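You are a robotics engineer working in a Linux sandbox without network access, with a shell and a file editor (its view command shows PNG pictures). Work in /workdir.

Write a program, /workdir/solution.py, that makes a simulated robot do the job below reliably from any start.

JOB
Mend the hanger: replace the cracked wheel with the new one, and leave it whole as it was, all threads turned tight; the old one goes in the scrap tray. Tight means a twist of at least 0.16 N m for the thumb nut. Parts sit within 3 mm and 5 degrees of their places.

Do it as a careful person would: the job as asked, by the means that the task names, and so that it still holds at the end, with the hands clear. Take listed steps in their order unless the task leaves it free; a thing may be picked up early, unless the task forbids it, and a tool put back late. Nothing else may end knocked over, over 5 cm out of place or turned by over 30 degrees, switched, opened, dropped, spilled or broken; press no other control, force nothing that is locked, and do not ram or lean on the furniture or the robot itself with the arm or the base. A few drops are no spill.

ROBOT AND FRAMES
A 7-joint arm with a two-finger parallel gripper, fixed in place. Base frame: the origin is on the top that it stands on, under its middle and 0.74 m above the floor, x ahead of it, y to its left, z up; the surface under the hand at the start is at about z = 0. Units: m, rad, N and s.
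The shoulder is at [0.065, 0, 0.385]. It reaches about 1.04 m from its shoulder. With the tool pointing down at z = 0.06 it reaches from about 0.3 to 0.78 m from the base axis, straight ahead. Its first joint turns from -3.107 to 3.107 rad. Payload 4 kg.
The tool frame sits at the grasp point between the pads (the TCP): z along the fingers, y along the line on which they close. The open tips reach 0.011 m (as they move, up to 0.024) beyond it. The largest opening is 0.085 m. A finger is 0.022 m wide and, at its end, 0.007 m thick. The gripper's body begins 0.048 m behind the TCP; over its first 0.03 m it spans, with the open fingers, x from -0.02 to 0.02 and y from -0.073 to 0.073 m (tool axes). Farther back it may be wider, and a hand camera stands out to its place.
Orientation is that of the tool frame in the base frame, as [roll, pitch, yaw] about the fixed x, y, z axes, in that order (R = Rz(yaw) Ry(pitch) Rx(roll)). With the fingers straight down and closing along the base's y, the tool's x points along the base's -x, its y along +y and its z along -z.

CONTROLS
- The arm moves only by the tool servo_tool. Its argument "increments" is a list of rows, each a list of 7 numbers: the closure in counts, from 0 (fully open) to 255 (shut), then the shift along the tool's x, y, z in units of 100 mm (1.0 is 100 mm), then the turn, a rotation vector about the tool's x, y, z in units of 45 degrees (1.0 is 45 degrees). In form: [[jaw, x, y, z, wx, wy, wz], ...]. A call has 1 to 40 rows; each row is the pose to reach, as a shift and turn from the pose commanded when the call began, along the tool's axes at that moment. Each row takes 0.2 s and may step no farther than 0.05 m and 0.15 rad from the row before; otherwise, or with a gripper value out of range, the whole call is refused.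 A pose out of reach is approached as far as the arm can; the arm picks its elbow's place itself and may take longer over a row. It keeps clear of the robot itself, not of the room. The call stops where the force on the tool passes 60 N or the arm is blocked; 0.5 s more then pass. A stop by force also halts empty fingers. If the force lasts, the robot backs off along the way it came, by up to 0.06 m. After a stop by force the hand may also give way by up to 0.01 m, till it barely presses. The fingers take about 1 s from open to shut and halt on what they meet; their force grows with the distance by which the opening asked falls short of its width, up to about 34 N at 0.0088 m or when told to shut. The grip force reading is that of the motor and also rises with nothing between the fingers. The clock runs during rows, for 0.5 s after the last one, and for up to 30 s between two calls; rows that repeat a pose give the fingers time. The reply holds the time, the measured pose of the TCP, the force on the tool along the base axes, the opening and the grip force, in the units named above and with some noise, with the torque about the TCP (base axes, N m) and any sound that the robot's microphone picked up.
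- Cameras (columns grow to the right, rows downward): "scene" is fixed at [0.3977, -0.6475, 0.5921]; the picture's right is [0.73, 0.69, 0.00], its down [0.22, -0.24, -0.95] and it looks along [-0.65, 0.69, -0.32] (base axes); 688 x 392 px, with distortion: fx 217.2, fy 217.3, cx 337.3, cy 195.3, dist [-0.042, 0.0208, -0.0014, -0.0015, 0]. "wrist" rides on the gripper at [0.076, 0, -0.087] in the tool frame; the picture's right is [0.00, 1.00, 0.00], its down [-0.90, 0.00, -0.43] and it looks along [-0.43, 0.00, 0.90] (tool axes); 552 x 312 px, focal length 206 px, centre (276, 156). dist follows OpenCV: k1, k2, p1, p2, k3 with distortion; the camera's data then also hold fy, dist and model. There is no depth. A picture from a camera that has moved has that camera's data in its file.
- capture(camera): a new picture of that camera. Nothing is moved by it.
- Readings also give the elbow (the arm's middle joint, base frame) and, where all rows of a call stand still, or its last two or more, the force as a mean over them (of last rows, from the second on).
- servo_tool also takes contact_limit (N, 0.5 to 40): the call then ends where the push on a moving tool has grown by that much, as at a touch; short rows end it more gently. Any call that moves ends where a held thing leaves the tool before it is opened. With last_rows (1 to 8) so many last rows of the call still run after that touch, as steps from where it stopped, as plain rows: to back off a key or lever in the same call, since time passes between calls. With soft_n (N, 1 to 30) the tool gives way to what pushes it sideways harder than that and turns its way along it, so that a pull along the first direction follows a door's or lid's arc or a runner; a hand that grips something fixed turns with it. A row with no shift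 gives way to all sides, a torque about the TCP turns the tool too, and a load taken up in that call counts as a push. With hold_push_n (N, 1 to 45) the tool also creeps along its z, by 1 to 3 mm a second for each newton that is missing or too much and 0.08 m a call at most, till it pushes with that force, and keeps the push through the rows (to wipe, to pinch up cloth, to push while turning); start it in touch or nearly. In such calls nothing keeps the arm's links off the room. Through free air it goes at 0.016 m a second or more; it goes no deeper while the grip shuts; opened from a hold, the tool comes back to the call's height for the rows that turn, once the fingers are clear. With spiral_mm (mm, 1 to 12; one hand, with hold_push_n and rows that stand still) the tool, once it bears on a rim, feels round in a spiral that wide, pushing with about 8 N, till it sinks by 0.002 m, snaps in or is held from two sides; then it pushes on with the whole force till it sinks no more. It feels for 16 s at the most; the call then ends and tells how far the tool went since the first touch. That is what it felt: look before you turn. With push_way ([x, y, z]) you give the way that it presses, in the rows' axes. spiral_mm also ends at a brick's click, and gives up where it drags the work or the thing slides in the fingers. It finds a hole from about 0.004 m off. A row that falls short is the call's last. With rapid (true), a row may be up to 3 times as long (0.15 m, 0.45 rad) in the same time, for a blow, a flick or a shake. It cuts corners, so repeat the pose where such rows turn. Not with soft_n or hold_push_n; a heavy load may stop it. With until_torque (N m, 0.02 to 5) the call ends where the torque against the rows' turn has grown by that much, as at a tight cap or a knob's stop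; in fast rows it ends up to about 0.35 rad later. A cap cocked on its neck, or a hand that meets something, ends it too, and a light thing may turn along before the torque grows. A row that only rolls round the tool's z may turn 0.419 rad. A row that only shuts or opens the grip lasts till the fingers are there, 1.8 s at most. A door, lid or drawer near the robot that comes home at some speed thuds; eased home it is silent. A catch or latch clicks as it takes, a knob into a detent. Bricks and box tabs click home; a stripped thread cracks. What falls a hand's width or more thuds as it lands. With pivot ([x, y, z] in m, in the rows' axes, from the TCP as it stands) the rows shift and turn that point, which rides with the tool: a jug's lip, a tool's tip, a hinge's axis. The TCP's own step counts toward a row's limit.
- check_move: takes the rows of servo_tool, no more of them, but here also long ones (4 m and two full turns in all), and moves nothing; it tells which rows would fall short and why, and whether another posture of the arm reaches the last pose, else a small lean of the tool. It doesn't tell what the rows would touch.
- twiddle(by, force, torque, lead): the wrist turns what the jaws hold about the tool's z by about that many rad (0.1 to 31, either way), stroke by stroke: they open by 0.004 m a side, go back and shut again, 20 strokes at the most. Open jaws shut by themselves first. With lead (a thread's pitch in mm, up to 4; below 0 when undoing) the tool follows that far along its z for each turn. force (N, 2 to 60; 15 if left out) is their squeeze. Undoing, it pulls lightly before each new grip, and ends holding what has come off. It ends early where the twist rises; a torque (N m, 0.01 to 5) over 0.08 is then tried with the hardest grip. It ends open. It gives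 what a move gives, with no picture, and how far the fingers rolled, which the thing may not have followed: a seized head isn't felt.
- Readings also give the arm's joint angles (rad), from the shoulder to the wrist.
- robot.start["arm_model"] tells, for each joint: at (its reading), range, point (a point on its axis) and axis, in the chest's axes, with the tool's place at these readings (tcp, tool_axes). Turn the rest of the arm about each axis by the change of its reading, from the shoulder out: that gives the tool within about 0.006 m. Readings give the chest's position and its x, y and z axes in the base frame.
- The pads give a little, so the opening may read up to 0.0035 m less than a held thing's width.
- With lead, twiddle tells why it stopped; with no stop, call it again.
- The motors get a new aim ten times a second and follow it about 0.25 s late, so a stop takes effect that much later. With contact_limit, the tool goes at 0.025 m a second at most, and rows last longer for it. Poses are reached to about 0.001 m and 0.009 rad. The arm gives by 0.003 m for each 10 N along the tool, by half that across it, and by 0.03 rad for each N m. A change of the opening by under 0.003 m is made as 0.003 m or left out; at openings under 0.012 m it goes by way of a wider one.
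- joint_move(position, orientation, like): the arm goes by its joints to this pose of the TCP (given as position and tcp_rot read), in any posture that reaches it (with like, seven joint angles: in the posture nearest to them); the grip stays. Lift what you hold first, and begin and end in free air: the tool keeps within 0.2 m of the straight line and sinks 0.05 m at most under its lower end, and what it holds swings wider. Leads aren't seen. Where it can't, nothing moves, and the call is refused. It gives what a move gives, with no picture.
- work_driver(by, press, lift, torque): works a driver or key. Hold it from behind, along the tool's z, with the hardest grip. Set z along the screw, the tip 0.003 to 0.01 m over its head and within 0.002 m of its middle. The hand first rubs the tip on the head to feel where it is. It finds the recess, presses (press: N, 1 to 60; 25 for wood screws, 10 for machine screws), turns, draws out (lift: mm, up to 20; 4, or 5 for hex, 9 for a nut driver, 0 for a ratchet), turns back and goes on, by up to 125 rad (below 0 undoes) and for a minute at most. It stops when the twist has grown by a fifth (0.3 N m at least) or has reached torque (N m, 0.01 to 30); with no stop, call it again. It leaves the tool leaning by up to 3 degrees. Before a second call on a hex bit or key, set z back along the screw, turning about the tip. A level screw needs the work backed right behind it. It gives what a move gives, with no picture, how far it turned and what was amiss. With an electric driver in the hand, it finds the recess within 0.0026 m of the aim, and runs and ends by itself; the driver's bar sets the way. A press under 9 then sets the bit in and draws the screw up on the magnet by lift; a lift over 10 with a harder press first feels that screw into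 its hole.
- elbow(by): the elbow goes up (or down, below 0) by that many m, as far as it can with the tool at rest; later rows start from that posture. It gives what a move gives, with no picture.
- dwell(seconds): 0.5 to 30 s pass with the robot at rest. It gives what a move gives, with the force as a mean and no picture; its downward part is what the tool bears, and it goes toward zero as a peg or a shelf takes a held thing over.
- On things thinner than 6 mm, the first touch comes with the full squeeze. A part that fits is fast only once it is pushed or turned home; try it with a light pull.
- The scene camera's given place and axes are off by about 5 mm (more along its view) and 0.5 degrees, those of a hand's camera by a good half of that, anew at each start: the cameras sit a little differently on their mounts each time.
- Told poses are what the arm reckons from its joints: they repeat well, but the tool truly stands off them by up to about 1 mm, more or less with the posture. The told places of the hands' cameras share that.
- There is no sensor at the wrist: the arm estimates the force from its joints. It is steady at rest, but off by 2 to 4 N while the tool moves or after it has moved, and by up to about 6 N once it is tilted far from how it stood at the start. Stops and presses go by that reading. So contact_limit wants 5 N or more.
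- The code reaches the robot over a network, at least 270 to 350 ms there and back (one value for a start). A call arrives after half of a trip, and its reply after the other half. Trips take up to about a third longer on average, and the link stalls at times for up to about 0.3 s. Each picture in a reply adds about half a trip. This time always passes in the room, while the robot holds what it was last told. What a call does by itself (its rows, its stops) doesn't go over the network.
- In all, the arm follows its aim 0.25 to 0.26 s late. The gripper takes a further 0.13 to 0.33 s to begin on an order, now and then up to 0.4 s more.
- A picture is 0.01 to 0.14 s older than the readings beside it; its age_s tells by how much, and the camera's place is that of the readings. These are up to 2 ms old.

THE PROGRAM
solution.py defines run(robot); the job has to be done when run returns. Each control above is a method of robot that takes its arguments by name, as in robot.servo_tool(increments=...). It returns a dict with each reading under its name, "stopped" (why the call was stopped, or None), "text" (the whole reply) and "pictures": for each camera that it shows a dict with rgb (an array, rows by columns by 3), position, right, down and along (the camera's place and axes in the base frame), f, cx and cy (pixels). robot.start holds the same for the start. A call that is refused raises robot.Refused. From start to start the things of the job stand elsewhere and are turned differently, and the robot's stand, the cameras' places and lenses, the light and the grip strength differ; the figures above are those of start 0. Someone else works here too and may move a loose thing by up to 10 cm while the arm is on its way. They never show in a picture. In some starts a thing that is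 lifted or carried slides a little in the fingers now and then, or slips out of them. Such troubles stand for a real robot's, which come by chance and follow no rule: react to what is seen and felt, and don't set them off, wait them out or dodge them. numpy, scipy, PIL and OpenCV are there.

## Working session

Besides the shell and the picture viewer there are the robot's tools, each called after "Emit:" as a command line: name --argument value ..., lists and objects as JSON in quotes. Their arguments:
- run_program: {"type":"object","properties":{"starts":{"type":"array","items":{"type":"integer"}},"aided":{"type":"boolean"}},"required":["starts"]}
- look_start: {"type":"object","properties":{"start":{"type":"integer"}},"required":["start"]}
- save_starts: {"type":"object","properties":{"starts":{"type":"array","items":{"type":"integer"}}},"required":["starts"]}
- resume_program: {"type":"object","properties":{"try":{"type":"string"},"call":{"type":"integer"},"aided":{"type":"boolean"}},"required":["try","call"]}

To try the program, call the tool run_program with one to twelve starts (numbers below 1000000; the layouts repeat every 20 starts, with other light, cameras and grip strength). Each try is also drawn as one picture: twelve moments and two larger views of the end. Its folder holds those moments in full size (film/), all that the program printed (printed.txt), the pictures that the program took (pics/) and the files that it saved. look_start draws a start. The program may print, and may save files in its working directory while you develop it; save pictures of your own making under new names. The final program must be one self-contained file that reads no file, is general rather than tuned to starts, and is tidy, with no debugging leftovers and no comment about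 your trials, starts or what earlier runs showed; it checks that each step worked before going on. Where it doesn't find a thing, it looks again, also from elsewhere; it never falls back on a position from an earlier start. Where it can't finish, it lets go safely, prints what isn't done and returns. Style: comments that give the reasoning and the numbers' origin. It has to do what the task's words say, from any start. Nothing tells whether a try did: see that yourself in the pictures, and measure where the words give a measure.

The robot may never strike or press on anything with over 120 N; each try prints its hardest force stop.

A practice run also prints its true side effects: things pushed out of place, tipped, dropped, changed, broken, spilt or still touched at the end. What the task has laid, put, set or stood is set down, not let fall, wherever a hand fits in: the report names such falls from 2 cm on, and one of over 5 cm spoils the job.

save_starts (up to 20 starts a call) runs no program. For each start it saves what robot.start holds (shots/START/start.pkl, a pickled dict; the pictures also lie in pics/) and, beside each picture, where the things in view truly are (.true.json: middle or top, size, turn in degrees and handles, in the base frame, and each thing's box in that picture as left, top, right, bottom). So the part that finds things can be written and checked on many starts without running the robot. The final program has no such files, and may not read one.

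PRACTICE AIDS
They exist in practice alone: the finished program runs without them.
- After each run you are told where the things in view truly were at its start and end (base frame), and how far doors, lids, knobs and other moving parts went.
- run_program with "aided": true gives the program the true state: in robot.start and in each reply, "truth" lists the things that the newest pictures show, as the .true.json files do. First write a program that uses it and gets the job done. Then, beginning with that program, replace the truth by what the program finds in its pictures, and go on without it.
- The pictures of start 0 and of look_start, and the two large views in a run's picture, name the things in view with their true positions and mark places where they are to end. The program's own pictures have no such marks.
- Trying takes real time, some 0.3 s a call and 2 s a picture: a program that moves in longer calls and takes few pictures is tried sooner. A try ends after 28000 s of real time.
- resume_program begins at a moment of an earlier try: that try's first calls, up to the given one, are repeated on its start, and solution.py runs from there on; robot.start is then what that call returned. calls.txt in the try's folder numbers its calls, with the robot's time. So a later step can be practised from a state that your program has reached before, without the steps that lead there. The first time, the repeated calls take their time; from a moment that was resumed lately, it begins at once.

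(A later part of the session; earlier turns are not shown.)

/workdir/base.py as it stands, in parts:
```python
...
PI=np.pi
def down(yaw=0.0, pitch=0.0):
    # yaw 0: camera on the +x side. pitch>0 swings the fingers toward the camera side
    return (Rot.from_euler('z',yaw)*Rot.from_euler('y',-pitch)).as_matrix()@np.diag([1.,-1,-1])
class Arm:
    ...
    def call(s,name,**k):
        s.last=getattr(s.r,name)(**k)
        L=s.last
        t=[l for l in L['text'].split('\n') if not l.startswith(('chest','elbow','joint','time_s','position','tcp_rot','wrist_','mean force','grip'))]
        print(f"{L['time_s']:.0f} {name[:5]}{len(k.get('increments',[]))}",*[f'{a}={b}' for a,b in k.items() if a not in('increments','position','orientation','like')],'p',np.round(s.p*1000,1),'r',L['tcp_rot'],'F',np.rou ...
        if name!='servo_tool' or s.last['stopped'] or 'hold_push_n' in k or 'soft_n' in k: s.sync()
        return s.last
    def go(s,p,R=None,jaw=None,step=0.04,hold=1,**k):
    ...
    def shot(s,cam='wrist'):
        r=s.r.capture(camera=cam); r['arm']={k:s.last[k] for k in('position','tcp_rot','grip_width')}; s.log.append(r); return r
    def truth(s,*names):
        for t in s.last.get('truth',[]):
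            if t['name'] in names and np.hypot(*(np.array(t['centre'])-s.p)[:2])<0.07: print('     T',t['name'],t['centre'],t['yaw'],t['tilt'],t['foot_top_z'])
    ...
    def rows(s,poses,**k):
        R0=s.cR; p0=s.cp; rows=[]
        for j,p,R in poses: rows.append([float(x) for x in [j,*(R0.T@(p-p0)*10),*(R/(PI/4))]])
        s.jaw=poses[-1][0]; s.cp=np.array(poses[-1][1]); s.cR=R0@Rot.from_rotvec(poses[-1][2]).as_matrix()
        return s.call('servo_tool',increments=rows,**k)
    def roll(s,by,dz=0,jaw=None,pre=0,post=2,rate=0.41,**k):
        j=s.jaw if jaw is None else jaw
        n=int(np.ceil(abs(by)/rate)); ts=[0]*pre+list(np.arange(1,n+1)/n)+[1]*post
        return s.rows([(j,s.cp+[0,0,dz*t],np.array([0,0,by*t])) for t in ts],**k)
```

Emit:
resume_program --try "007_start1" --call 139 --aided true

```text
start 1: the program ran to its end; ended at 333 s after 27 calls; force stops 0; side effects: dh nut1 is still touched; picture: runs/008_start1/film.png
truly, at the start (base frame, m): wheel middle [0.445, 0.24, 0.039], turned 0.0 degrees; wheel middle [0.694, 0.136, 0.009], turned -18.0 degrees; hanger cover plate middle [0.5, 0.24, 0.063], turned 0.0 degrees; thumb nut middle [0.445, 0.24, 0.074], turned 0.0 degrees; thumb nut middle [0.555, 0.24, 0.074], turned 0.0 degrees; cracked wheel middle [0.555, 0.24, 0.039], turned 0.0 degrees; scrap top [0.815, 0.323, 0.004], turned -11.0 degrees; leaflet middle [0.429, 0.532, 0.133], turned 4.0 degrees; plate rest middle [0.24, 0.35, 0.01], turned 0.0 degrees
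truly, at the end (base frame, m): wheel middle [0.445, 0.24, 0.039], turned 0.0 degrees; wheel middle [0.694, 0.136, 0.009], turned -18.0 degrees; hanger cover plate middle [0.5, 0.24, 0.063], turned 0.0 degrees; thumb nut middle [0.445, 0.24, 0.074], turned 0.0 degrees; thumb nut middle [0.555, 0.24, 0.074], turned 0.0 degrees; cracked wheel middle [0.555, 0.24, 0.039], turned 0.0 degrees; scrap top [0.815, 0.323, 0.004], turned -11.0 degrees; scrap tray middle [0.815, 0.323, 0.018], turned -11.0 degrees; leaflet middle [0.429, 0.532, 0.133], turned 4.0 degrees; plate rest middle [0.24, 0.35, 0.01], turned 0.0 degrees
.082]
311 servo3 p [554.7 239.7  89.2] r [3.14, 0.007, 0.305] F [-1.5  0.1  0.2] Tz 0.85 w 28.2 gf 44 q7 -0.106
     T thumb nut [0.555, 0.24, 0.074] 0.0 0 [0.066, 0.082]
313 servo3 p [554.7 239.7  89.2] r [-3.141, 0.007, 0.281] F [ 0.  -0.4 -0.2] Tz 0.69 w 28.2 gf 44 q7 -0.126
     T thumb nut [0.555, 0.24, 0.074] 0.0 0 [0.066, 0.082]
314 servo3 p [554.7 239.7  89.1] r [3.141, 0.005, 0.251] F [-0.6  1.   0.4] Tz 0.71 w 28.5 gf 44 q7 -0.148
     T thumb nut [0.555, 0.24, 0.074] 0.0 0 [0.066, 0.082]
316 servo3 p [554.7 239.7  89.1] r [-3.14, 0.005, 0.234] F [-1.   0.3  0.9] Tz 0.66 w 28.5 gf 44 q7 -0.161
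     T thumb nut [0.555, 0.24, 0.074] 0.0 0 [0.066, 0.082]
317 servo3 p [554.7 239.7  89.1] r [-3.14, 0.003, 0.206] F [-0.7  0.7  1. ] Tz 0.62 w 28.8 gf 44 q7 -0.18
     T thumb nut [0.555, 0.24, 0.074] 0.0 0 [0.066, 0.082]
319 servo3 p [554.7 239.6  89. ] r [-3.138, 0.004, 0.176] F [-0.9  0.   0.1] Tz 0.58 w 28.8 gf 44 q7 -0.202
     T thumb nut [0.555, 0.24, 0.074] 0.0 0 [0.066, 0.082]
320 servo3 p [554.7 239.7  89. ] r [-3.141, 0.001, 0.148] F [-1.   0.4  0.7] Tz 0.57 w 28.8 gf 43 q7 -0.227
     T thumb nut [0.555, 0.24, 0.074] 0.0 0 [0.066, 0.082]
322 servo3 p [554.7 239.7  89. ] r [-3.142, 0.002, 0.127] F [-1.6  1.   0.8] Tz 0.52 w 29.1 gf 43 q7 -0.244
     T thumb nut [0.555, 0.24, 0.074] 0.0 0 [0.066, 0.082]
323 servo3 p [554.7 239.7  88.9] r [-3.141, 0.002, 0.098] F [-1.4  0.5  1.1] Tz 0.46 w 29.1 gf 44 q7 -0.267
     T thumb nut [0.555, 0.24, 0.074] 0.0 0 [0.066, 0.082]
324 servo3 p [554.7 239.7  88.9] r [-3.14, 0.002, 0.073] F [-0.3 -0.5  1. ] Tz 0.48 w 29.1 gf 44 q7 -0.284
     T thumb nut [0.555, 0.24, 0.074] 0.0 0 [0.066, 0.082]
327 servo3 p [554.8 239.6  88.9] r [-3.138, 0.001, -0.086] F [ 0.4  0.8 -0.3] Tz 0.12 w 29.1 gf 43 q7 -0.405
     T thumb nut [0.555, 0.24, 0.074] 0.0 0 [0.066, 0.082]
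328 servo3 p [554.7 239.7  89.1] r [3.14, 0.005, -0.241] F [-1.3  1.3  0.1] Tz -0.05 w 28.5 gf 43 q7 -0.529
     T thumb nut [0.555, 0.24, 0.074] 0.0 0 [0.066, 0.082]
330 servo3 p [554.6 239.7  89.3] r [-3.141, 0.005, -0.38] F [-0.3 -0.1  1. ] Tz 0.33 w 27.2 gf 43 q7 -0.635
     T thumb nut [0.555, 0.24, 0.074] 0.0 0 [0.066, 0.082]
331 servo3 p [554.5 239.8  89.2] r [3.138, 0.0, -0.519] F [-1.2  0.   0. ] Tz 0.61 w 28.5 gf 44 q7 -0.749
     T thumb nut [0.555, 0.24, 0.074] 0.0 0 [0.066, 0.082]
332 servo3 p [554.4 239.9  89.2] r [3.14, 0.0, -0.679] F [ 0.  -0.6  0.3] Tz 0.53 w 29.1 gf 44 q7 -0.873
     T thumb nut [0.555, 0.24, 0.074] 0.0 0 [0.066, 0.082]
```

```bash
cd /workdir; cat runs/008*/printed.txt | cut -c1-220 | head -20
```

```text
280 servo16 p [554.9 240.   91.1] r [3.141, -0.002, 1.997] F [-0.5  1.4  0. ] Tz 0.17 w 40.0 gf 0 q7 0.747
284 elbow0 by=0.2 p [554.8 240.   91.5] r [3.141, 0.0, 1.997] F [0.  0.3 1.4] Tz 0.24 w 40.0 gf 0 q7 1.517 out of reach, approached as far as the arm can: row 1
285 servo1 p [554.7 240.2  90.8] r [-3.14, 0.0, 1.997] F [-0.2  0.3  1.3] Tz 0.25 w 27.2 gf 44 q7 1.517
294 servo38 until_torque=0.4 p [554.9 239.5  90. ] r [3.14, -0.002, -1.607] F [ 0.4 -2.8  0.3] Tz 0.2 w 27.2 gf 44 q7 -1.417
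     T thumb nut [0.555, 0.24, 0.074] 66.0 0 [0.066, 0.082]
295 servo1 p [554.8 240.7  91. ] r [3.14, -0.002, -1.604] F [-0.6 -0.4 -1.1] Tz 0.1 w 40.0 gf 0 q7 -1.419
299 servo11 p [554.6 240.4  90.4] r [-3.142, 0.002, 1.996] F [-0.6  0.4 -0.3] Tz 0.17 w 40.0 gf 0 q7 1.211
301 servo1 p [554.5 240.3  90.6] r [-3.142, 0.002, 1.996] F [-0.7  0.  -0. ] Tz 0.19 w 29.1 gf 44 q7 1.211
306 servo38 until_torque=0.4 p [554.5 239.6  89.3] r [3.141, 0.005, 0.358] F [-0.6  0.  -0.6] Tz 0.15 w 27.5 gf 44 q7 -0.066 stopped in row 18: the torque grew by the amount asked; the commanded pose is now the measured 
     T thumb nut [0.555, 0.24, 0.074] 0.0 0 [0.066, 0.082]
307 servo3 p [554.5 239.6  89.3] r [3.141, 0.007, 0.358] F [-0.9  0.6 -0.6] Tz 0.12 w 27.5 gf 43 q7 -0.066
     T thumb nut [0.555, 0.24, 0.074] 0.0 0 [0.066, 0.082]
308 servo3 p [554.5 239.7  89.3] r [3.14, 0.007, 0.356] F [-0.4  0.3 -0.8] Tz 0.59 w 27.5 gf 44 q7 -0.07
     T thumb nut [0.555, 0.24, 0.074] 0.0 0 [0.066, 0.082]
310 servo3 p [554.7 239.7  89.3] r [3.14, 0.007, 0.337] F [-0.   0.2  0.1] Tz 0.93 w 27.5 gf 44 q7 -0.086
     T thumb nut [0.555, 0.24, 0.074] 0.0 0 [0.066, 0.082]
311 servo3 p [554.7 239.7  89.2] r [3.14, 0.007, 0.305] F [-1.5  0.1  0.2] Tz 0.85 w 28.2 gf 44 q7 -0.106
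     T thumb nut [0.555, 0.24, 0.074] 0.0 0 [0.066, 0.082]
313 servo3 p [554.7 239.7  89.2] r [-3.141, 0.007, 0.281] F [ 0.  -0.4 -0.2] Tz 0.69 w 28.2 gf 44 q7 -0.126
     T thumb nut [0.555, 0.24, 0.074] 0.0 0 [0.066, 0.082]
```

```bash
cd /workdir; cat >> base.py <<'E'
    def exact(s,p,R,tol=0.0004):
        s.go(p,R)
        for i in range(3):
            e=np.array(p)-s.p
            if np.linalg.norm(e[:2])<tol: break
            s.go(s.cp+e*[1,1,0])
    def undo(s,xy):
        s.go([*xy,0.11],down(0),jaw=125)
        s.go([*xy,0.11],down(-1.9))
        s.go([*xy,0.0915])
        for i in range(14):
            p=s.cp.copy(); by=-4.6; n=12; dz=4.6/2/PI*0.00125; Z=np.array([0,0,1.])
            s.rows([(255,p,Z*0)]+[(255,p+Z*dz*t,Z*by*t) for t in np.arange(1,n+1)/n]+[(255,p+Z*(dz+0.004),Z*by)]*2)
            if s.cp[2]-s.p[2]<0.002: return
            p=p+Z*dz
            s.rows([(255,p,Z*0),(135,p,Z*0)]+[(135,p,-Z*by*t) for t in np.arange(1,n+1)/n])
    def probe(s,xy,z0,z1,offs,R=None):
        R=down(0) if R is None else R
        for o in offs:
            s.exact([xy[0]+o[0]/1000,xy[1]+o[1]/1000,z0],R)
            print('PROBE',o)
            s.go([*s.cp[:2],z1],contact_limit=6,step=0.002,hold=0)
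            s.go([*s.cp[:2],z0])
E
cat base.py > solution.py; cat >> solution.py <<'E'
def run(robot):
    a=Arm(robot); a.jaw=255
    H=np.array([0.5,0.24,0]); A=H+[0.055,0,0]; B=H-[0.055,0,0]; Z=np.array([0,0,1.])
    a.go(a.cp,down(1.5)); a.go(a.cp,down(0)); a.call('elbow',by=0.2); a.shot()
    a.probe(A[:2],0.108,0.094,[(0,0),(1,0),(2,0),(3,0),(0,1),(0,2)])
    a.go(A+Z*0.12); a.shot()
    def put(p,z,jaw):
        a.go([*p[:2],0.12]); a.go([*p[:2],z+0.012]); a.go([*p[:2],z-0.004],contact_limit=6,step=0.002); a.shot()
        a.go(a.cp,jaw=jaw,hold=0); a.go([*p[:2],z+0.04]); a.shot(); a.go([*p[:2],0.12]); a.shot()
    put(H+[0.06,-0.14,0],0.026,125)
    a.undo(B[:2]); a.go(B+Z*0.12); a.go(a.cp,down(1.5)); a.go(a.cp,down(0)); a.call('elbow',by=0.2)
    put(H+[0.0,-0.14,0],0.026,125)
    a.go(H+[0,0,0.12],jaw=90); a.shot(); a.go(H+[0,0,0.075]); a.shot(); a.go(a.cp,jaw=255,hold=0)
    a.go(H+[0,0,0.11],step=0.005); a.shot(); a.truth('hanger cover plate')
    a.probe(H[:2],0.098,0.074,[(0,0),(1,0),(2,0),(0,1),(0,2)])
    a.go(H+Z*0.12)
    put([0.24,0.35],0.035,90)
    a.go(A+Z*0.12,jaw=140); a.shot(); a.go(A+Z*0.074); a.shot(); a.go(a.cp,jaw=255,hold=0)
    a.go(A+Z*0.11,step=0.005); a.shot(); a.truth('steel spacer')
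    a.probe(A[:2],0.11,0.074,[(0,0),(1,0),(2,0),(0,1),(0,2)])
    put(H+[-0.06,-0.14,0],0.026,140)
    a.go(A+Z*0.12,jaw=30); a.shot(); a.go(A+Z*0.0525); a.shot(); a.go(a.cp,jaw=255,hold=0)
    a.go(A+Z*0.11,step=0.005); a.shot(); a.truth('cracked wheel')
    a.probe(A[:2],0.106,0.08,[(0,0),(1,0),(2,0),(0,1),(0,2)])
    a.go(A+Z*0.12)
    a.go(A+[-0.05,-0.03,0.12]);a.shot()
    pickle.dump(a.log,open('log.pkl','wb'))
E
```

```text
(no output)
```

Emit:
resume_program --try "005_start1" --call 81 --aided true

```text
start 1: the program ran to its end; ended at 533 s after 190 calls; force stops 0; side effects: dh worn is still touched; picture: runs/009_start1/film.png
truly, at the start (base frame, m): wheel middle [0.445, 0.24, 0.039], turned 0.0 degrees; wheel middle [0.694, 0.136, 0.009], turned -18.0 degrees; hanger cover plate middle [0.5, 0.24, 0.063], turned 0.0 degrees; thumb nut middle [0.445, 0.24, 0.074], turned 0.0 degrees; thumb nut middle [0.555, 0.24, 0.074], turned 0.0 degrees; cracked wheel middle [0.555, 0.24, 0.039], turned 0.0 degrees; scrap top [0.815, 0.323, 0.004], turned -11.0 degrees; leaflet middle [0.429, 0.532, 0.133], turned 4.0 degrees; plate rest middle [0.24, 0.35, 0.01], turned 0.0 degrees
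truly, at the end (base frame, m): steel spacer middle [0.445, 0.24, 0.054], turned 0.0 degrees; wheel middle [0.445, 0.24, 0.039], turned 0.0 degrees; steel spacer middle [0.555, 0.24, 0.024], turned 0.0 degrees; steel spacer middle [0.441, 0.099, 0.006], turned 0.0 degrees; wheel middle [0.694, 0.136, 0.009], turned -18.0 degrees; hanger cover plate middle [0.24, 0.35, 0.023], turned 0.0 degrees; thumb nut middle [0.5, 0.1, 0.008], turned 112.0 degrees; thumb nut middle [0.561, 0.099, 0.008], turned 67.0 degrees; cracked wheel middle [0.505, 0.209, 0.106], turned 0.0 degrees; scrap top [0.815, 0.323, 0.004], turned -11.0 degrees; plate rest middle [0.24, 0.35, 0.01], turned 0.0 degrees; leaflet middle [0.429, 0.532, 0.133], turned 4.0 degrees; scrap tray middle [0.815, 0.323, 0.018], turned -11.0 degrees
row's line, as far along as the tool got
508 servo2 p [556.  239.3 106.2] r [3.14, -0.002, 0.002] F [ 1.1 -0.1  0.1] Tz -0.07 w 55.0 gf 42 q7 -0.442
509 servo2 p [556.1 239.4 106.3] r [3.14, -0.002, 0.002] F [ 1.1 -0.1  0.1] Tz -0.08 w 55.0 gf 42 q7 -0.442
510 servo2 p [558.1 240.1 106. ] r [3.14, -0.002, 0.002] F [0.6 0.5 0.2] Tz -0.07 w 55.0 gf 42 q7 -0.44
511 servo2 p [556.5 240.8 106.6] r [3.14, -0.002, 0.002] F [ 0.1 -0.2 -0.8] Tz -0.05 w 55.0 gf 42 q7 -0.443
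513 servo2 p [556.7 239.4 106.1] r [3.14, -0.002, 0.002] F [-0.1 -0.2 -0.6] Tz -0.02 w 55.0 gf 41 q7 -0.44
PROBE (2, 0)
515 servo13 contact_limit=6 p [557.4 239.9 101.2] r [3.14, -0.002, 0.002] F [-0.2 -0.2  1. ] Tz 0.18 w 55.0 gf 42 q7 -0.44 stopped in row 6: the force on the tool changed by as much as was asked; the commanded pose now lies on the row's line, as far along as the tool got
516 servo2 p [556.8 239.7 106.2] r [3.14, -0.002, 0.002] F [-0.8  0.   0.4] Tz 0.04 w 55.0 gf 42 q7 -0.44
517 servo2 p [554.6 240.1 105.9] r [3.14, -0.002, 0.002] F [-1.   0.1  0.6] Tz 0.13 w 55.0 gf 42 q7 -0.443
518 servo2 p [555.6 241.6 105.1] r [3.14, -0.002, 0.002] F [-0.7  0.9  0.4] Tz 0.12 w 55.0 gf 42 q7 -0.445
520 servo2 p [554.3 241.3 106.3] r [3.14, -0.002, 0.002] F [-0.4  0.6 -0.1] Tz 0.01 w 55.0 gf 42 q7 -0.445
521 servo2 p [554.9 240.3 105.5] r [3.14, -0.002, -0.007] F [-0.6  1.2  0.4] Tz 0.24 w 55.0 gf 42 q7 -0.45
PROBE (0, 1)
524 servo13 contact_limit=6 p [555.2 240.5  88. ] r [3.14, -0.002, -0.007] F [-0.3  0.3  1.3] Tz 0.29 w 55.0 gf 42 q7 -0.449 stopped in row 12: the force on the tool changed by as much as was asked; the commanded pose now lies on the row's line, as far along as the tool got
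526 servo2 p [554.4 240.1 106.3] r [3.14, -0.002, -0.007] F [-1.  -0.4 -0.9] Tz 0.13 w 55.0 gf 42 q7 -0.449
527 servo2 p [555.2 242.2 105.7] r [-3.135, 0.0, 0.002] F [-0.2  0.  -1.2] Tz 0.09 w 55.0 gf 43 q7 -0.436
PROBE (0, 2)
529 servo13 contact_limit=6 p [555.2 242.3 101.3] r [-3.135, 0.0, 0.002] F [-1.  -0.3  0.5] Tz 0.32 w 55.0 gf 42 q7 -0.436 stopped in row 5: the force on the tool changed by as much as was asked; the commanded pose now lies on the row's line, as far along as the tool got
530 servo2 p [554.4 242.1 105.9] r [-3.135, 0.0, 0.002] F [-0.2 -0.2 -0.9] Tz 0.21 w 55.0 gf 42 q7 -0.436
531 servo2 p [554.4 239.5 120. ] r [-3.135, 0.0, 0.002] F [-1.9  0.8 -1.1] Tz 0.11 w 55.0 gf 42 q7 -0.433
533 servo3 p [504.8 209.2 120.4] r [-3.135, 0.0, 0.002] F [ 0.2  0.7 -0.1] Tz 0.05 w 55.0 gf 42 q7 -0.422
```

```bash
cd /workdir; grep -B1 -A1 -E "PROBE" runs/009*/printed.txt | grep -v '^--' | sed -e 's/ r \[[^]]*\]//; s/Tz.*q7 [-0-9.]*//; s/contact_limit=6//'| cut -c1-100; grep -E "contact_limit|  T " runs/009*/printed.txt | grep -E "  T |p \[[0-9. ]* (2|3)[0-9]\.[0-9]?\s*\]" | cut -c1-140
```

```text
192 servo2 p [555.7 239.9 107.9] F [-0.6  1.4 -0.1] 
PROBE (0, 0)
194 servo7  p [555.2 240.   99.9] F [-1.4  1.4  0. ]  stopped in row 7: the force on the tool change
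201 servo2 p [556.3 239.6 108.6] F [0.  0.9 0.2] 
PROBE (1, 0)
203 servo7  p [555.1 240.3 100. ] F [-1.1  0.3 -0.5]  stopped in row 7: the force on the tool change
206 servo2 p [557.3 239.8 108.5] F [ 0.3  1.1 -1. ] 
PROBE (2, 0)
208 servo7  p [557.5 240.  101. ] F [0.1 0.4 1.4]  stopped in row 6: the force on the tool changed b
214 servo2 p [557.9 239.6 108.1] F [ 0.9  1.6 -1.2] 
PROBE (3, 0)
216 servo7  p [557.7 239.6 101.2] F [0.1 0.8 0.4]  stopped in row 7: the force on the tool changed b
222 servo2 p [555.8 240.5 108.1] F [ 0.   0.3 -0.2] 
PROBE (0, 1)
225 servo7  p [555.2 240.2 100.5] F [-0.5  0.3  0. ]  stopped in row 7: the force on the tool change
231 servo2 p [553.6 241.7 108.1] F [-0.2  1.  -1.7] 
PROBE (0, 2)
233 servo7  p [554.3 241.7 101. ] F [-1.5  1.1 -0.1]  stopped in row 7: the force on the tool change
378 servo2 p [499.8 240.   97. ] F [-0.8  1.  -2.3] 
PROBE (0, 0)
381 servo13  p [499.9 240.2  74.5] F [0.5 0.2 1.6] 
384 servo2 p [500.8 239.7  97.8] F [-1.   0.6 -3.1] 
PROBE (1, 0)
387 servo13  p [500.6 240.   79.4] F [-0.3  1.  -1.1]  stopped in row 12: the force on the tool chan
392 servo2 p [502.3 240.   97.4] F [-1.2  0.2 -2.9] 
PROBE (2, 0)
394 servo13  p [503.1 240.   92.3] F [ 0.   0.4 -2. ]  stopped in row 6: the force on the tool chang
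400 servo2 p [500.1 241.4  97.8] F [ 0.2 -0.3 -1.1] 
PROBE (0, 1)
404 servo13  p [500.2 240.8  79.4] F [-1.1 -1.1 -1.8]  stopped in row 13: the force on the tool chan
406 servo2 p [499.7 242.2  98.2] F [-0.6  0.2 -2.5] 
PROBE (0, 2)
408 servo13  p [500.4 242.6  92.6] F [-0.2  0.3 -1. ]  stopped in row 6: the force on the tool chang
439 servo2 p [554.3 240.  111.1] F [ 0.5  0.2 -0.9] 
PROBE (0, 0)
443 servo18  p [554.2 239.9  74.8] F [-2.1  0.8  2.2] 
446 servo2 p [555.8 240.2 110.8] F [-0.7  0.5  0.2] 
PROBE (1, 0)
449 servo18  p [555.3 240.2  92.1] F [-1.6  0.8  1.6]  stopped in row 12: the force on the tool chan
456 servo2 p [556.3 239.3 109.7] F [ 0.8 -0.9 -0.2] 
PROBE (2, 0)
458 servo18  p [556.7 239.5 105.1] F [0.3 0.4 1. ]  stopped in row 6: the force on the tool changed 
460 servo2 p [555.2 241.1 109.9] F [-0.4  0.7  0.2] 
PROBE (0, 1)
463 servo18  p [555.1 240.4  92. ] F [-0.3  0.   1.3]  stopped in row 12: the force on the tool chan
467 servo2 p [554.7 242.1 109.9] F [-0.5  0.1 -0.3] 
PROBE (0, 2)
469 servo18  p [555.3 242.4 105.1] F [-0.3  1.   0.7]  stopped in row 6: the force on the tool chang
495 servo2 p [555.2 240.2 105.7] F [-1.5  0.5 -0.7] 
PROBE (0, 0)
498 servo13  p [555.1 240.2  80.3] F [ 1.3 -0.4  0.3] 
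504 servo2 p [556.1 239.5 106.4] F [-0.5  0.5 -0.5] 
PROBE (1, 0)
506 servo13  p [556.1 239.8 100.8] F [-1.8  0.7  0.1]  stopped in row 5: the force on the tool chang
513 servo2 p [556.7 239.4 106.1] F [-0.1 -0.2 -0.6] 
PROBE (2, 0)
515 servo13  p [557.4 239.9 101.2] F [-0.2 -0.2  1. ]  stopped in row 6: the force on the tool chang
521 servo2 p [554.9 240.3 105.5] F [-0.6  1.2  0.4] 
PROBE (0, 1)
524 servo13  p [555.2 240.5  88. ] F [-0.3  0.3  1.3]  stopped in row 12: the force on the tool chan
527 servo2 p [555.2 242.2 105.7] F [-0.2  0.  -1.2] 
PROBE (0, 2)
529 servo13  p [555.2 242.3 101.3] F [-1.  -0.3  0.5]  stopped in row 5: the force on the tool chang
242 servo9 contact_limit=6 p [560.3  99.3  23.5] r [3.14, -0.005, -0.001] F [-1.6  0.3  3.2] Tz 0.16 w 27.2 gf 44 q7 -0.271
361 servo9 contact_limit=6 p [499.9  99.6  24.3] r [-3.141, -0.002, 0.0] F [-1.2  0.4  3.3] Tz 0.17 w 27.2 gf 43 q7 -0.318
     T hanger cover plate [0.501, 0.24, 0.098] 0.0 0 [0.095, 0.1]
417 servo9 contact_limit=6 p [240.  349.9  34.7] r [3.14, 0.0, 0.0] F [-0.4  0.1 -2.5] Tz 0.24 w 35.5 gf 44 q7 -1.021 stopped in row 7: the 
     T steel spacer [0.555, 0.24, 0.09] 0.0 0 [0.084, 0.096]
476 servo9 contact_limit=6 p [440.1  99.2  26.9] r [3.138, 0.002, 0.002] F [-0.8 -0.3  1.4] Tz 0.1 w 21.8 gf 43 q7 -0.293 stopped in row 7: 
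     T cracked wheel [0.555, 0.24, 0.096] 0.0 0 [0.087, 0.105]
```

```bash
cd /workdir; P=runs/009_start1/pics; ls $P/*wrist.png | wc -l; python3 - <<'E'
import pickle,cv2,numpy as np
L=pickle.load(open('runs/009_start1/log.pkl','rb'))
ims=[]
for i,r in enumerate(L):
    im=r['pictures']['wrist']['rgb'][:,:,::-1]
    im=cv2.resize(im[70:290,186:366],None,fx=1.6,fy=1.6,interpolation=cv2.INTER_CUBIC)
    cv2.putText(im,f"{i} z{r['arm']['position'][2]*1000:.0f}",(5,15),0,0.5,(0,255,0),1); ims.append(im)
while len(ims)%6: ims.append(ims[0]*0)
cv2.imwrite('view/a.png',np.vstack([np.hstack(ims[r:r+6]) for r in range(0,len(ims),6)]))
im=L[-1]['pictures']['wrist']['rgb'][:,:,::-1]
cv2.imwrite('view/b.png',cv2.resize(im,None,fx=2.5,fy=2.5,interpolation=cv2.INTER_CUBIC))
E
```

```text
25
```

View /workdir/view/a.png

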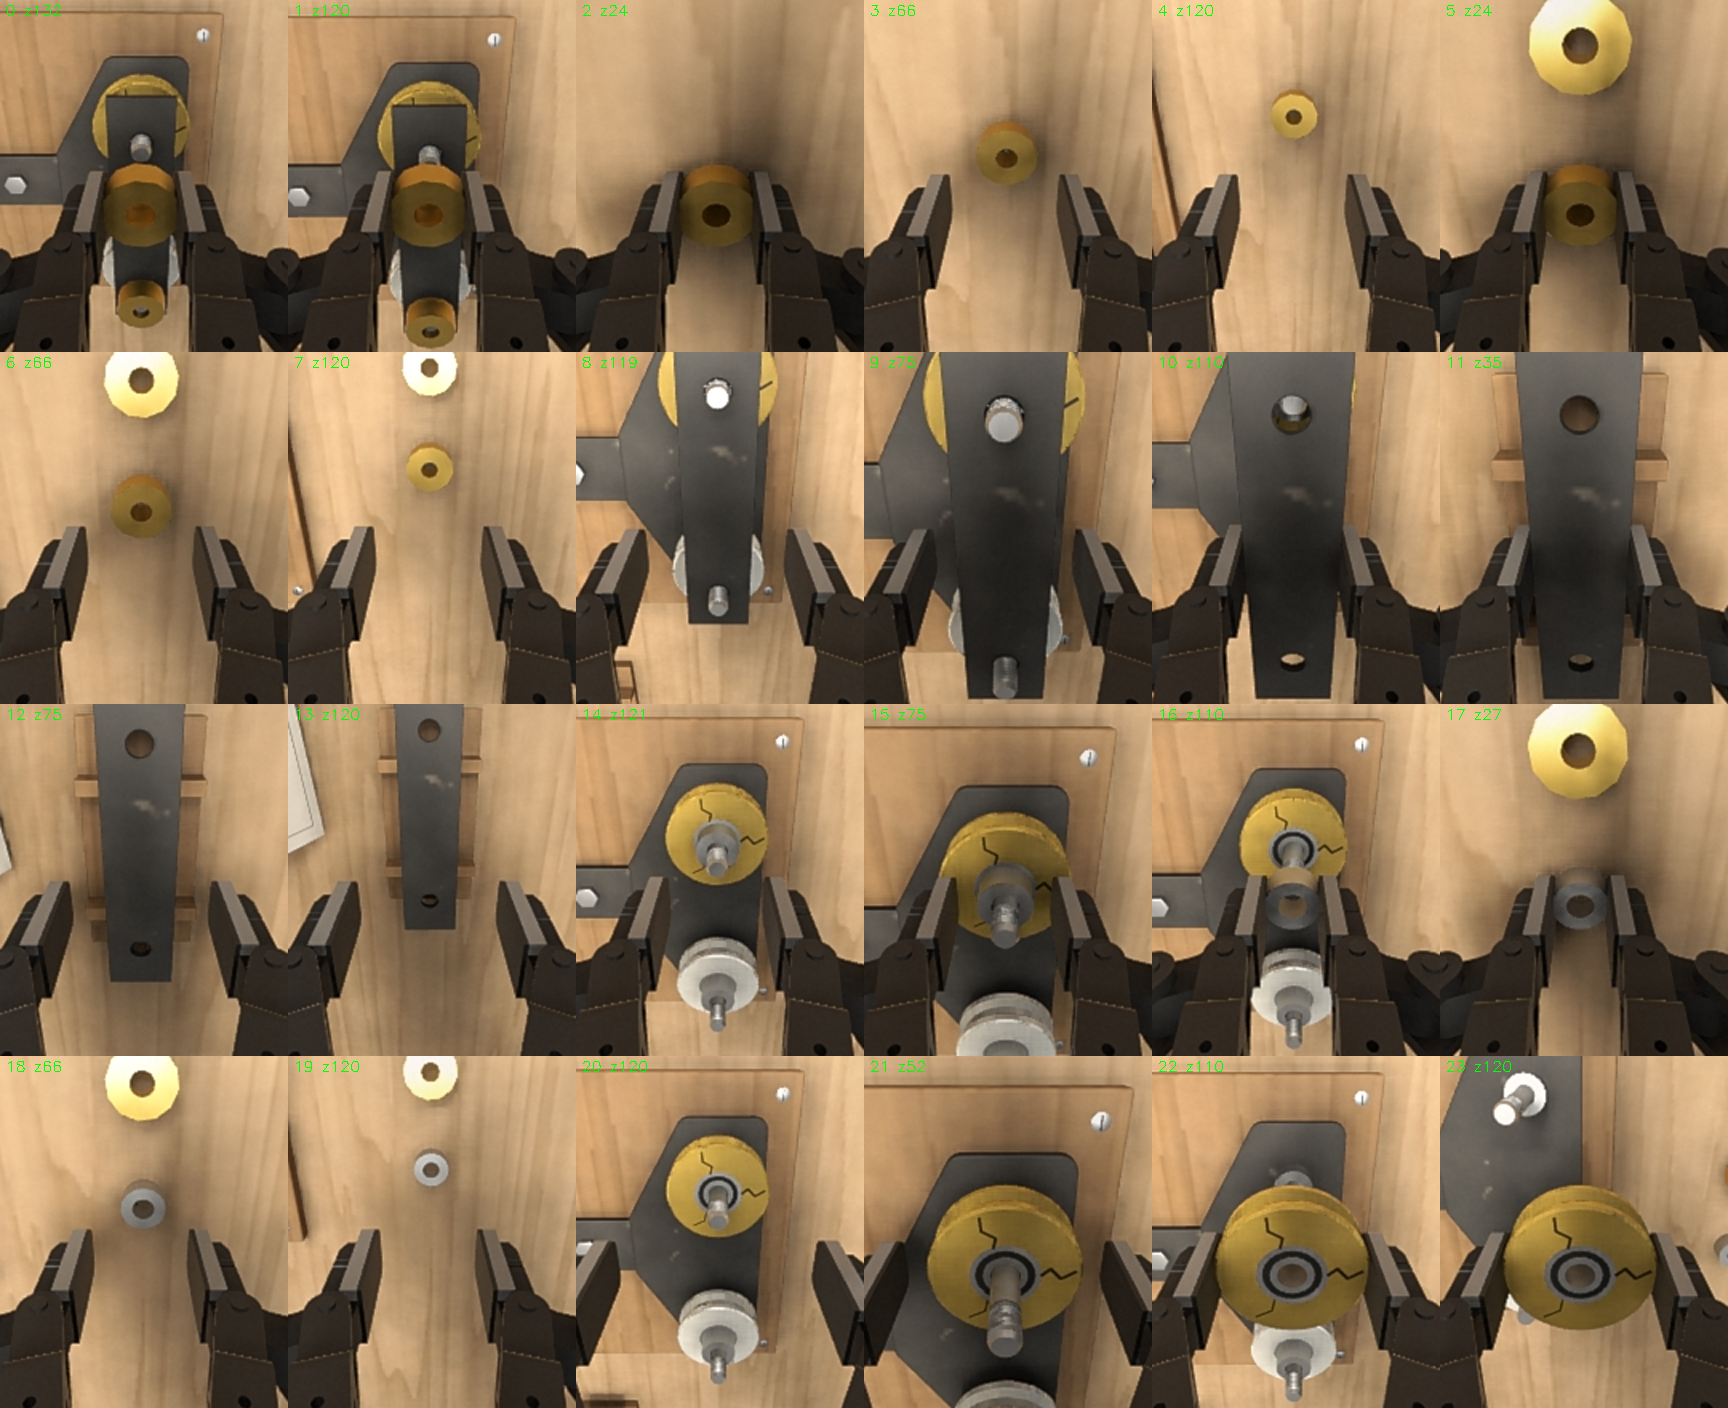

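```bash
cd /workdir; tail -1 runs/009*/calls.txt; cat base.py > solution.py; cat >> solution.py <<'E'
def run(robot):
    a=Arm(robot); a.jaw=255
    H=np.array([0.5,0.24,0]); A=H+[0.055,0,0]; B=H-[0.055,0,0]; Z=np.array([0,0,1.])
    def spiral(zend,w=3,f=8):
        for i in range(4):
            a.go(a.cp,hold=3,hold_push_n=f,spiral_mm=w)
            if a.p[2]<zend+0.002: break
    def pick(p,z,jaw):
        a.go([*p[:2],0.12],down(0),jaw=jaw); a.shot(); a.go([*p[:2],z+0.04]); a.shot(); a.go([*p[:2],z],step=0.01); a.go(a.cp,jaw=255,hold=0); a.shot(); a.go([*p[:2],0.12],step=0.02)
    print('WHEEL'); a.go(A+[0.002,0.001,0.104],down(0)); spiral(0.0525); a.truth('cracked wheel')
    a.go(a.cp,jaw=30,hold=0); a.go(A+Z*0.12)
    T=np.array([0.815,0.323,0]); yaw=np.arctan2(T[1],T[0]-0.06); R=down(yaw,0.55)
    a.go(A+Z*0.12,R); g=A+Z*0.039-R[:,2]*0.009
    a.go(g-R[:,2]*0.0+Z*0.02); a.go(g,step=0.01); a.go(a.cp,jaw=255,hold=0); a.shot(); a.go(g+Z*0.065,step=0.005); a.truth('cracked wheel')
    g=T+Z*0.013-R[:,2]*0.009
    a.go(g+Z*0.08); a.shot(); a.go(g+Z*0.01); a.go(g-Z*0.004,contact_limit=6,step=0.002); a.shot(); a.truth('cracked wheel'); a.go(a.cp,jaw=40,hold=0); a.go(g+Z*0.09); a.shot(); a.truth('cracked wheel')
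    print('NEW'); pick([0.694,0.136],0.0225,30); a.go(A+[-0.001,0.0015,0.12]); a.shot(); a.go(a.cp-Z*0.015); spiral(0.0525); a.truth('wheel'); a.go(a.cp,jaw=30,hold=0); a.go(A+Z*0.12); a.shot()
    print('SPACER'); pick([0.441,0.099],0.0262,140); a.go(A+[0.002,-0.001,0.12]); a.shot(); a.go(a.cp-Z*0.012); spiral(0.0742); a.truth('steel spacer'); a.go(a.cp,jaw=140,hold=0); a.go(A+Z*0.12); a.shot()
    print('PLATE'); pick([0.24,0.35],0.035,90); a.go(H+[0.002,-0.001,0.12]); a.shot(); a.go(a.cp-Z*0.024); spiral(0.075); a.truth('hanger cover plate'); a.go(a.cp,jaw=90,hold=0); a.go(H+Z*0.12); a.shot()
    print('NUT'); pick([0.5,0.1],0.0255,125); a.go(A+[0.002,-0.001,0.12]); a.shot(); a.go(a.cp,down(1.9)); a.go(a.cp-Z*0.014); 
    a.go(a.cp,hold=3,hold_push_n=8,spiral_mm=3); a.truth('thumb nut'); a.shot()
    a.roll(4.6,hold_push_n=5); a.truth('thumb nut')
    a.go(a.cp+Z*0.004,hold=2); a.truth('thumb nut')
    pickle.dump(a.log,open('log.pkl','wb'))
E
```

```text
271 533.0 s capture
```

Emit:
resume_program --try "009_start1" --call 271 --aided true

```text
start 1: the program ran to its end; ended at 689 s after 80 calls; force stops 0; side effects: dh nut0 is still touched; picture: runs/010_start1/film.png
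truly, at the start (base frame, m): wheel middle [0.445, 0.24, 0.039], turned 0.0 degrees; wheel middle [0.694, 0.136, 0.009], turned -18.0 degrees; hanger cover plate middle [0.5, 0.24, 0.063], turned 0.0 degrees; thumb nut middle [0.445, 0.24, 0.074], turned 0.0 degrees; thumb nut middle [0.555, 0.24, 0.074], turned 0.0 degrees; cracked wheel middle [0.555, 0.24, 0.039], turned 0.0 degrees; scrap top [0.815, 0.323, 0.004], turned -11.0 degrees; leaflet middle [0.429, 0.532, 0.133], turned 4.0 degrees; plate rest middle [0.24, 0.35, 0.01], turned 0.0 degrees
truly, at the end (base frame, m): wheel middle [0.445, 0.24, 0.039], turned 0.0 degrees; wheel middle [0.555, 0.24, 0.039], turned -18.0 degrees; hanger cover plate middle [0.5, 0.24, 0.063], turned 0.0 degrees; thumb nut middle [0.555, 0.24, 0.081], turned -43.0 degrees; thumb nut middle [0.561, 0.099, 0.008], turned 67.0 degrees; cracked wheel middle [0.815, 0.323, 0.013], turned 1.0 degrees; scrap top [0.815, 0.323, 0.004], turned -11.0 degrees; scrap tray middle [0.815, 0.323, 0.018], turned -11.0 degrees; leaflet middle [0.429, 0.532, 0.133], turned 4.0 degrees; plate rest middle [0.24, 0.35, 0.01], turned 0.0 degrees
-1.7 -0.2  0.8] Tz 0.26 w 35.5 gf 43 q7 -1.012
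636 servo6 p [240.2 349.6 119.9] r [3.138, 0.002, 0.0] F [ 0.9  0.  -2.7] Tz -0.08 w 35.5 gf 44 q7 -1.019
638 servo9 p [501.8 238.  119.7] r [3.141, -0.002, 0.0] F [-0.4 -0.7 -2.2] Tz 0.0 w 35.5 gf 44 q7 -0.518
640 servo2 p [502.4 239.   96.4] r [3.141, -0.003, 0.0] F [-1.   0.9 -2.5] Tz 0.18 w 35.5 gf 43 q7 -0.52
647 servo4 hold_push_n=8 spiral_mm=3 p [499.3 239.6  75.2] r [3.14, -0.007, 0.0] F [-0.2  0.2  4.4] Tz 0.15 w 35.5 gf 44 q7 -0.527 the tool went since the first touch: [-0.0034, 0.0003, -0.018] stopped in row 4: it sank and bears again, or is held from two sides; the commanded pose is now the measured one
     T hanger cover plate [0.5, 0.24, 0.063] 0.0 0 [0.06, 0.065]
649 servo1 p [499.4 239.7  75.2] r [3.14, -0.007, 0.0] F [-0.4  0.2 -0.6] Tz 0.14 w 55.0 gf 0 q7 -0.527
650 servo3 p [499.5 240.2 119.9] r [3.14, -0.007, 0.0] F [ 0.   0.3 -0.5] Tz 0.07 w 55.0 gf 0 q7 -0.525
NUT
652 servo5 p [500.2  99.8 119.8] r [3.141, 0.0, 0.0] F [ 0.4 -0.2  0.6] Tz 0.04 w 43.2 gf 0 q7 -0.276
654 servo3 p [500.3  99.7  65.5] r [3.14, 0.0, 0.0] F [-0.2  0.8  0.3] Tz 0.06 w 43.2 gf 0 q7 -0.279
657 servo6 p [500.   99.8  25.2] r [3.14, 0.0, 0.0] F [ 0.8  1.4 -0.2] Tz 0.23 w 42.9 gf 0 q7 -0.281
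659 servo1 p [499.9  99.8  25.2] r [3.14, 0.0, 0.0] F [ 0.8  1.4 -0.1] Tz 0.22 w 27.2 gf 44 q7 -0.281
661 servo6 p [499.9 100.1 120.6] r [3.14, 0.0, 0.0] F [-1.4  0.   0.3] Tz 0.02 w 27.2 gf 44 q7 -0.272
664 servo5 p [557.2 239.6 119.7] r [3.14, 0.0, 0.002] F [-1.5  0.5 -0.9] Tz 0.2 w 27.2 gf 44 q7 -0.461
668 servo15 p [557.2 239.3 119.6] r [-3.141, -0.002, 1.897] F [ 1.2  0.2 -1.5] Tz 0.0 w 27.2 gf 44 q7 1.061
669 servo2 p [557.3 238.9 105.2] r [3.141, -0.002, 1.896] F [-0.4  1.   0. ] Tz 0.31 w 27.2 gf 44 q7 1.054
678 servo4 hold_push_n=8 spiral_mm=3 p [554.7 240.3  99.4] r [-3.14, 0.009, 1.895] F [-0.6 -0.8  8.3] Tz 0.18 w 27.2 gf 44 q7 1.04 the tool went since the first touch: [-0.0029, 0.0015, -0.0037] stopped in row 4: it sank and bears again, or is held from two sides; the commanded pose is now the measured one
     T thumb nut [0.555, 0.24, 0.083] -139.0 0 [0.075, 0.091]
687 servo14 hold_push_n=5 p [554.4 239.8  98. ] r [-3.136, -0.007, -2.707] F [-1.4 -1.3  4.6] Tz 0.23 w 27.2 gf 44 q7 -2.623
     T thumb nut [0.555, 0.24, 0.081] -43.0 0 [0.073, 0.089]
688 servo3 p [554.4 239.8  98. ] r [-3.136, -0.007, -2.705] F [ 1.4 -0.9 -2.7] Tz 0.19 w 27.2 gf 44 q7 -2.623
     T thumb nut [0.555, 0.24, 0.081] -43.0 0 [0.073, 0.089]
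```

```bash
cd /workdir; grep -E "^[A-Z]|  T |spiral|push|contact|reach" runs/010*/printed.txt | sed -e 's/Tz.*q7 [-0-9.]*//; s/contact_limit=6//'| cut -c1-330; tail -3 runs/010*/printed.txt
```

```text
WHEEL
541 servo4 hold_push_n=8 spiral_mm=3 p [553.7 239.9  87.1] r [3.135, -0.007, -0.004] F [-0.7 -0.3  6.2]  the tool went since the first touch: [-0.0036, -0.0014, -0.0131] stopped in row 4: it sank and bears again, or is held from two sides; the commanded pose is now the measured one
547 servo4 hold_push_n=8 spiral_mm=3 p [554.3 240.4  52. ] r [3.135, 0.0, -0.003] F [-1.1 -0.2  3.5]  the tool went since the first touch: [0.0007, 0.0003, -0.0349] stopped in row 4: it sank and bears again, or is held from two sides; the commanded pose is now the measured one
     T cracked wheel [0.555, 0.24, 0.039] 0.0 0 [0.03, 0.048]
     T cracked wheel [0.555, 0.24, 0.104] 0.0 0 [0.094, 0.113]
568 servo8  p [811.3 321.1  26.7] r [3.142, -0.55, 0.399] F [-1.5  1.6  1.1]  stopped in row 6: the force on the tool changed by as much as was asked; the commanded pose now lies on the row's line, as far along as the tool got
     T cracked wheel [0.816, 0.323, 0.019] 0.0 0 [0.01, 0.028]
     T cracked wheel [0.815, 0.323, 0.013] 1.0 0 [0.004, 0.022]
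NEW
594 servo4 hold_push_n=8 spiral_mm=3 p [555.1 240.4  53.1] r [3.135, 0.005, 0.009] F [-0.6 -1.1  2.9]  the tool went since the first touch: [0.0005, 0.0003, -0.035] stopped in row 4: it sank and bears again, or is held from two sides; the commanded pose is now the measured one
     T wheel [0.555, 0.24, 0.039] -18.0 0 [0.03, 0.048]
SPACER
620 servo4 hold_push_n=8 spiral_mm=3 p [555.  239.8  73.5] r [-3.141, -0.004, 0.002] F [-1.1  0.7  6.4]  the tool went since the first touch: [-0.0013, 0.0009, -0.0169] stopped in row 4: it sank and bears again, or is held from two sides; the commanded pose is now the measured one
     T steel spacer [0.554, 0.24, 0.054] -23.0 0 [0.048, 0.06]
PLATE
647 servo4 hold_push_n=8 spiral_mm=3 p [499.3 239.6  75.2] r [3.14, -0.007, 0.0] F [-0.2  0.2  4.4]  the tool went since the first touch: [-0.0034, 0.0003, -0.018] stopped in row 4: it sank and bears again, or is held from two sides; the commanded pose is now the measured one
     T hanger cover plate [0.5, 0.24, 0.063] 0.0 0 [0.06, 0.065]
NUT
678 servo4 hold_push_n=8 spiral_mm=3 p [554.7 240.3  99.4] r [-3.14, 0.009, 1.895] F [-0.6 -0.8  8.3]  the tool went since the first touch: [-0.0029, 0.0015, -0.0037] stopped in row 4: it sank and bears again, or is held from two sides; the commanded pose is now the measured one
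     T thumb nut [0.555, 0.24, 0.083] -139.0 0 [0.075, 0.091]
687 servo14 hold_push_n=5 p [554.4 239.8  98. ] r [-3.136, -0.007, -2.707] F [-1.4 -1.3  4.6] 
     T thumb nut [0.555, 0.24, 0.081] -43.0 0 [0.073, 0.089]
     T thumb nut [0.555, 0.24, 0.081] -43.0 0 [0.073, 0.089]
     T thumb nut [0.555, 0.24, 0.081] -43.0 0 [0.073, 0.089]
688 servo3 p [554.4 239.8  98. ] r [-3.136, -0.007, -2.705] F [ 1.4 -0.9 -2.7] Tz 0.19 w 27.2 gf 44 q7 -2.623
     T thumb nut [0.555, 0.24, 0.081] -43.0 0 [0.073, 0.089]
```

```bash
cd /workdir; cat base.py > solution.py; cat >> solution.py <<'E'
def run(robot):
    import builtins
    a=Arm(robot); Z=np.array([0,0,1.]); say=builtins.print
    out=open('full.txt','w'); builtins.print=lambda *x,**k: say(*x,file=out,**k)
    seen={}
    def shot(tag):
        r=a.shot(); r['tag']=tag
        for t in r['truth']:
            c=np.array(t.get('centre',t.get('top')))
            n=t['name']
            if n=='wheel' and abs(c[2]-0.039)<0.002: n='old'
            if n in seen and n in('wheel','scrap','plate rest') and np.linalg.norm(seen[n]-c)>0.003 and not tag.startswith('held'): say('MOVED',tag,n,seen[n],c)
            seen[n]=c
            if n=='wheel' and tag.startswith('held'): say(tag,'rel',np.round(a.R.T@(c-a.p)*1000),t['tilt'],a.last['grip_width'],round(a.last['gripper_force']),end='; ')
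    a.go([*a.p[:2],max(a.p[2],0.37)])
    P=np.array([0.5,0.04,0.42]); R=down(PI/2,0.3)
    az=0.1
    a.call('joint_move',position=list(P),orientation=[float(x) for x in Rot.from_matrix(R).as_euler('xyz')],like=[az,0.3,0,1.4,0,1.3,1.5]); a.cp=P; a.cR=R
    shot('over')
    H=seen['hanger cover plate']*[1,1,0]
    a.go(H+[0,-0.04,0.17],down(PI/2)); shot('cal')
    a.go(H+[0,0.0,0.17],down(0)); shot('cal')
    a.go(H+[0,0.04,0.17],down(-PI/2)); shot('cal')
    a.go(H+[0.0,0,0.12],down(-PI/4)); shot('cal')
    a.go(H+[-0.055,0,0.12],down(0)); shot('cal')
    S=H+[-0.26,0.11,0]
    a.go(H+[-0.055,0,0.15])
    d=a.cR.T@(S+Z*0.15-a.cp)*10; e=a.cR.T@(S+Z*0.035-a.cp)*10
    r=robot.check_move(increments=[[0,*d,0,0,0],[0,*e,0,0,0]]); say('REST',S,r['text'][:200])
    a.go(S+Z*0.15,jaw=90); shot('rest'); 
    if a.last['stopped'] or 'out of reach' in a.last['text']: say(a.last['text'])
    a.go(H+Z*0.15,jaw=0)
    def lean(p):
        r=np.hypot(p[0]-0.06,p[1]); return down(np.arctan2(p[1],p[0]-0.06),np.arcsin(np.clip((r-0.68)/0.31,0,0.8)))
    T=seen['scrap']; R=lean(T); a.go(T-R[:,2]*0.16,R); shot('tray')
    W=seen['wheel']; R=lean(W); a.go(W-R[:,2]*0.13,R); shot('wheel')
    W=seen['wheel']; R=lean(W); a.go(W-R[:,2]*0.06,R); shot('wheel')
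    W=seen['wheel']; g=W-R[:,2]*0.0135+Z*0.011*np.hypot(*R[:2,2]); a.go(g,step=0.015); a.go(g,jaw=255,hold=0); shot('held0')
    a.go(g+Z*0.1,step=0.02); shot('held1')
    for i,q in enumerate([H+[0.05,-0.14,0.12],H+[0.05,0,0.13],H+[0.1,-0.14,0.12]]):
        a.go(q); shot(f'held{i+2}')
        if a.last['stopped']: say(a.last['text'])
    say()
    pickle.dump(a.log,open('log.pkl','wb'))
E
```

```text
(no output)
```

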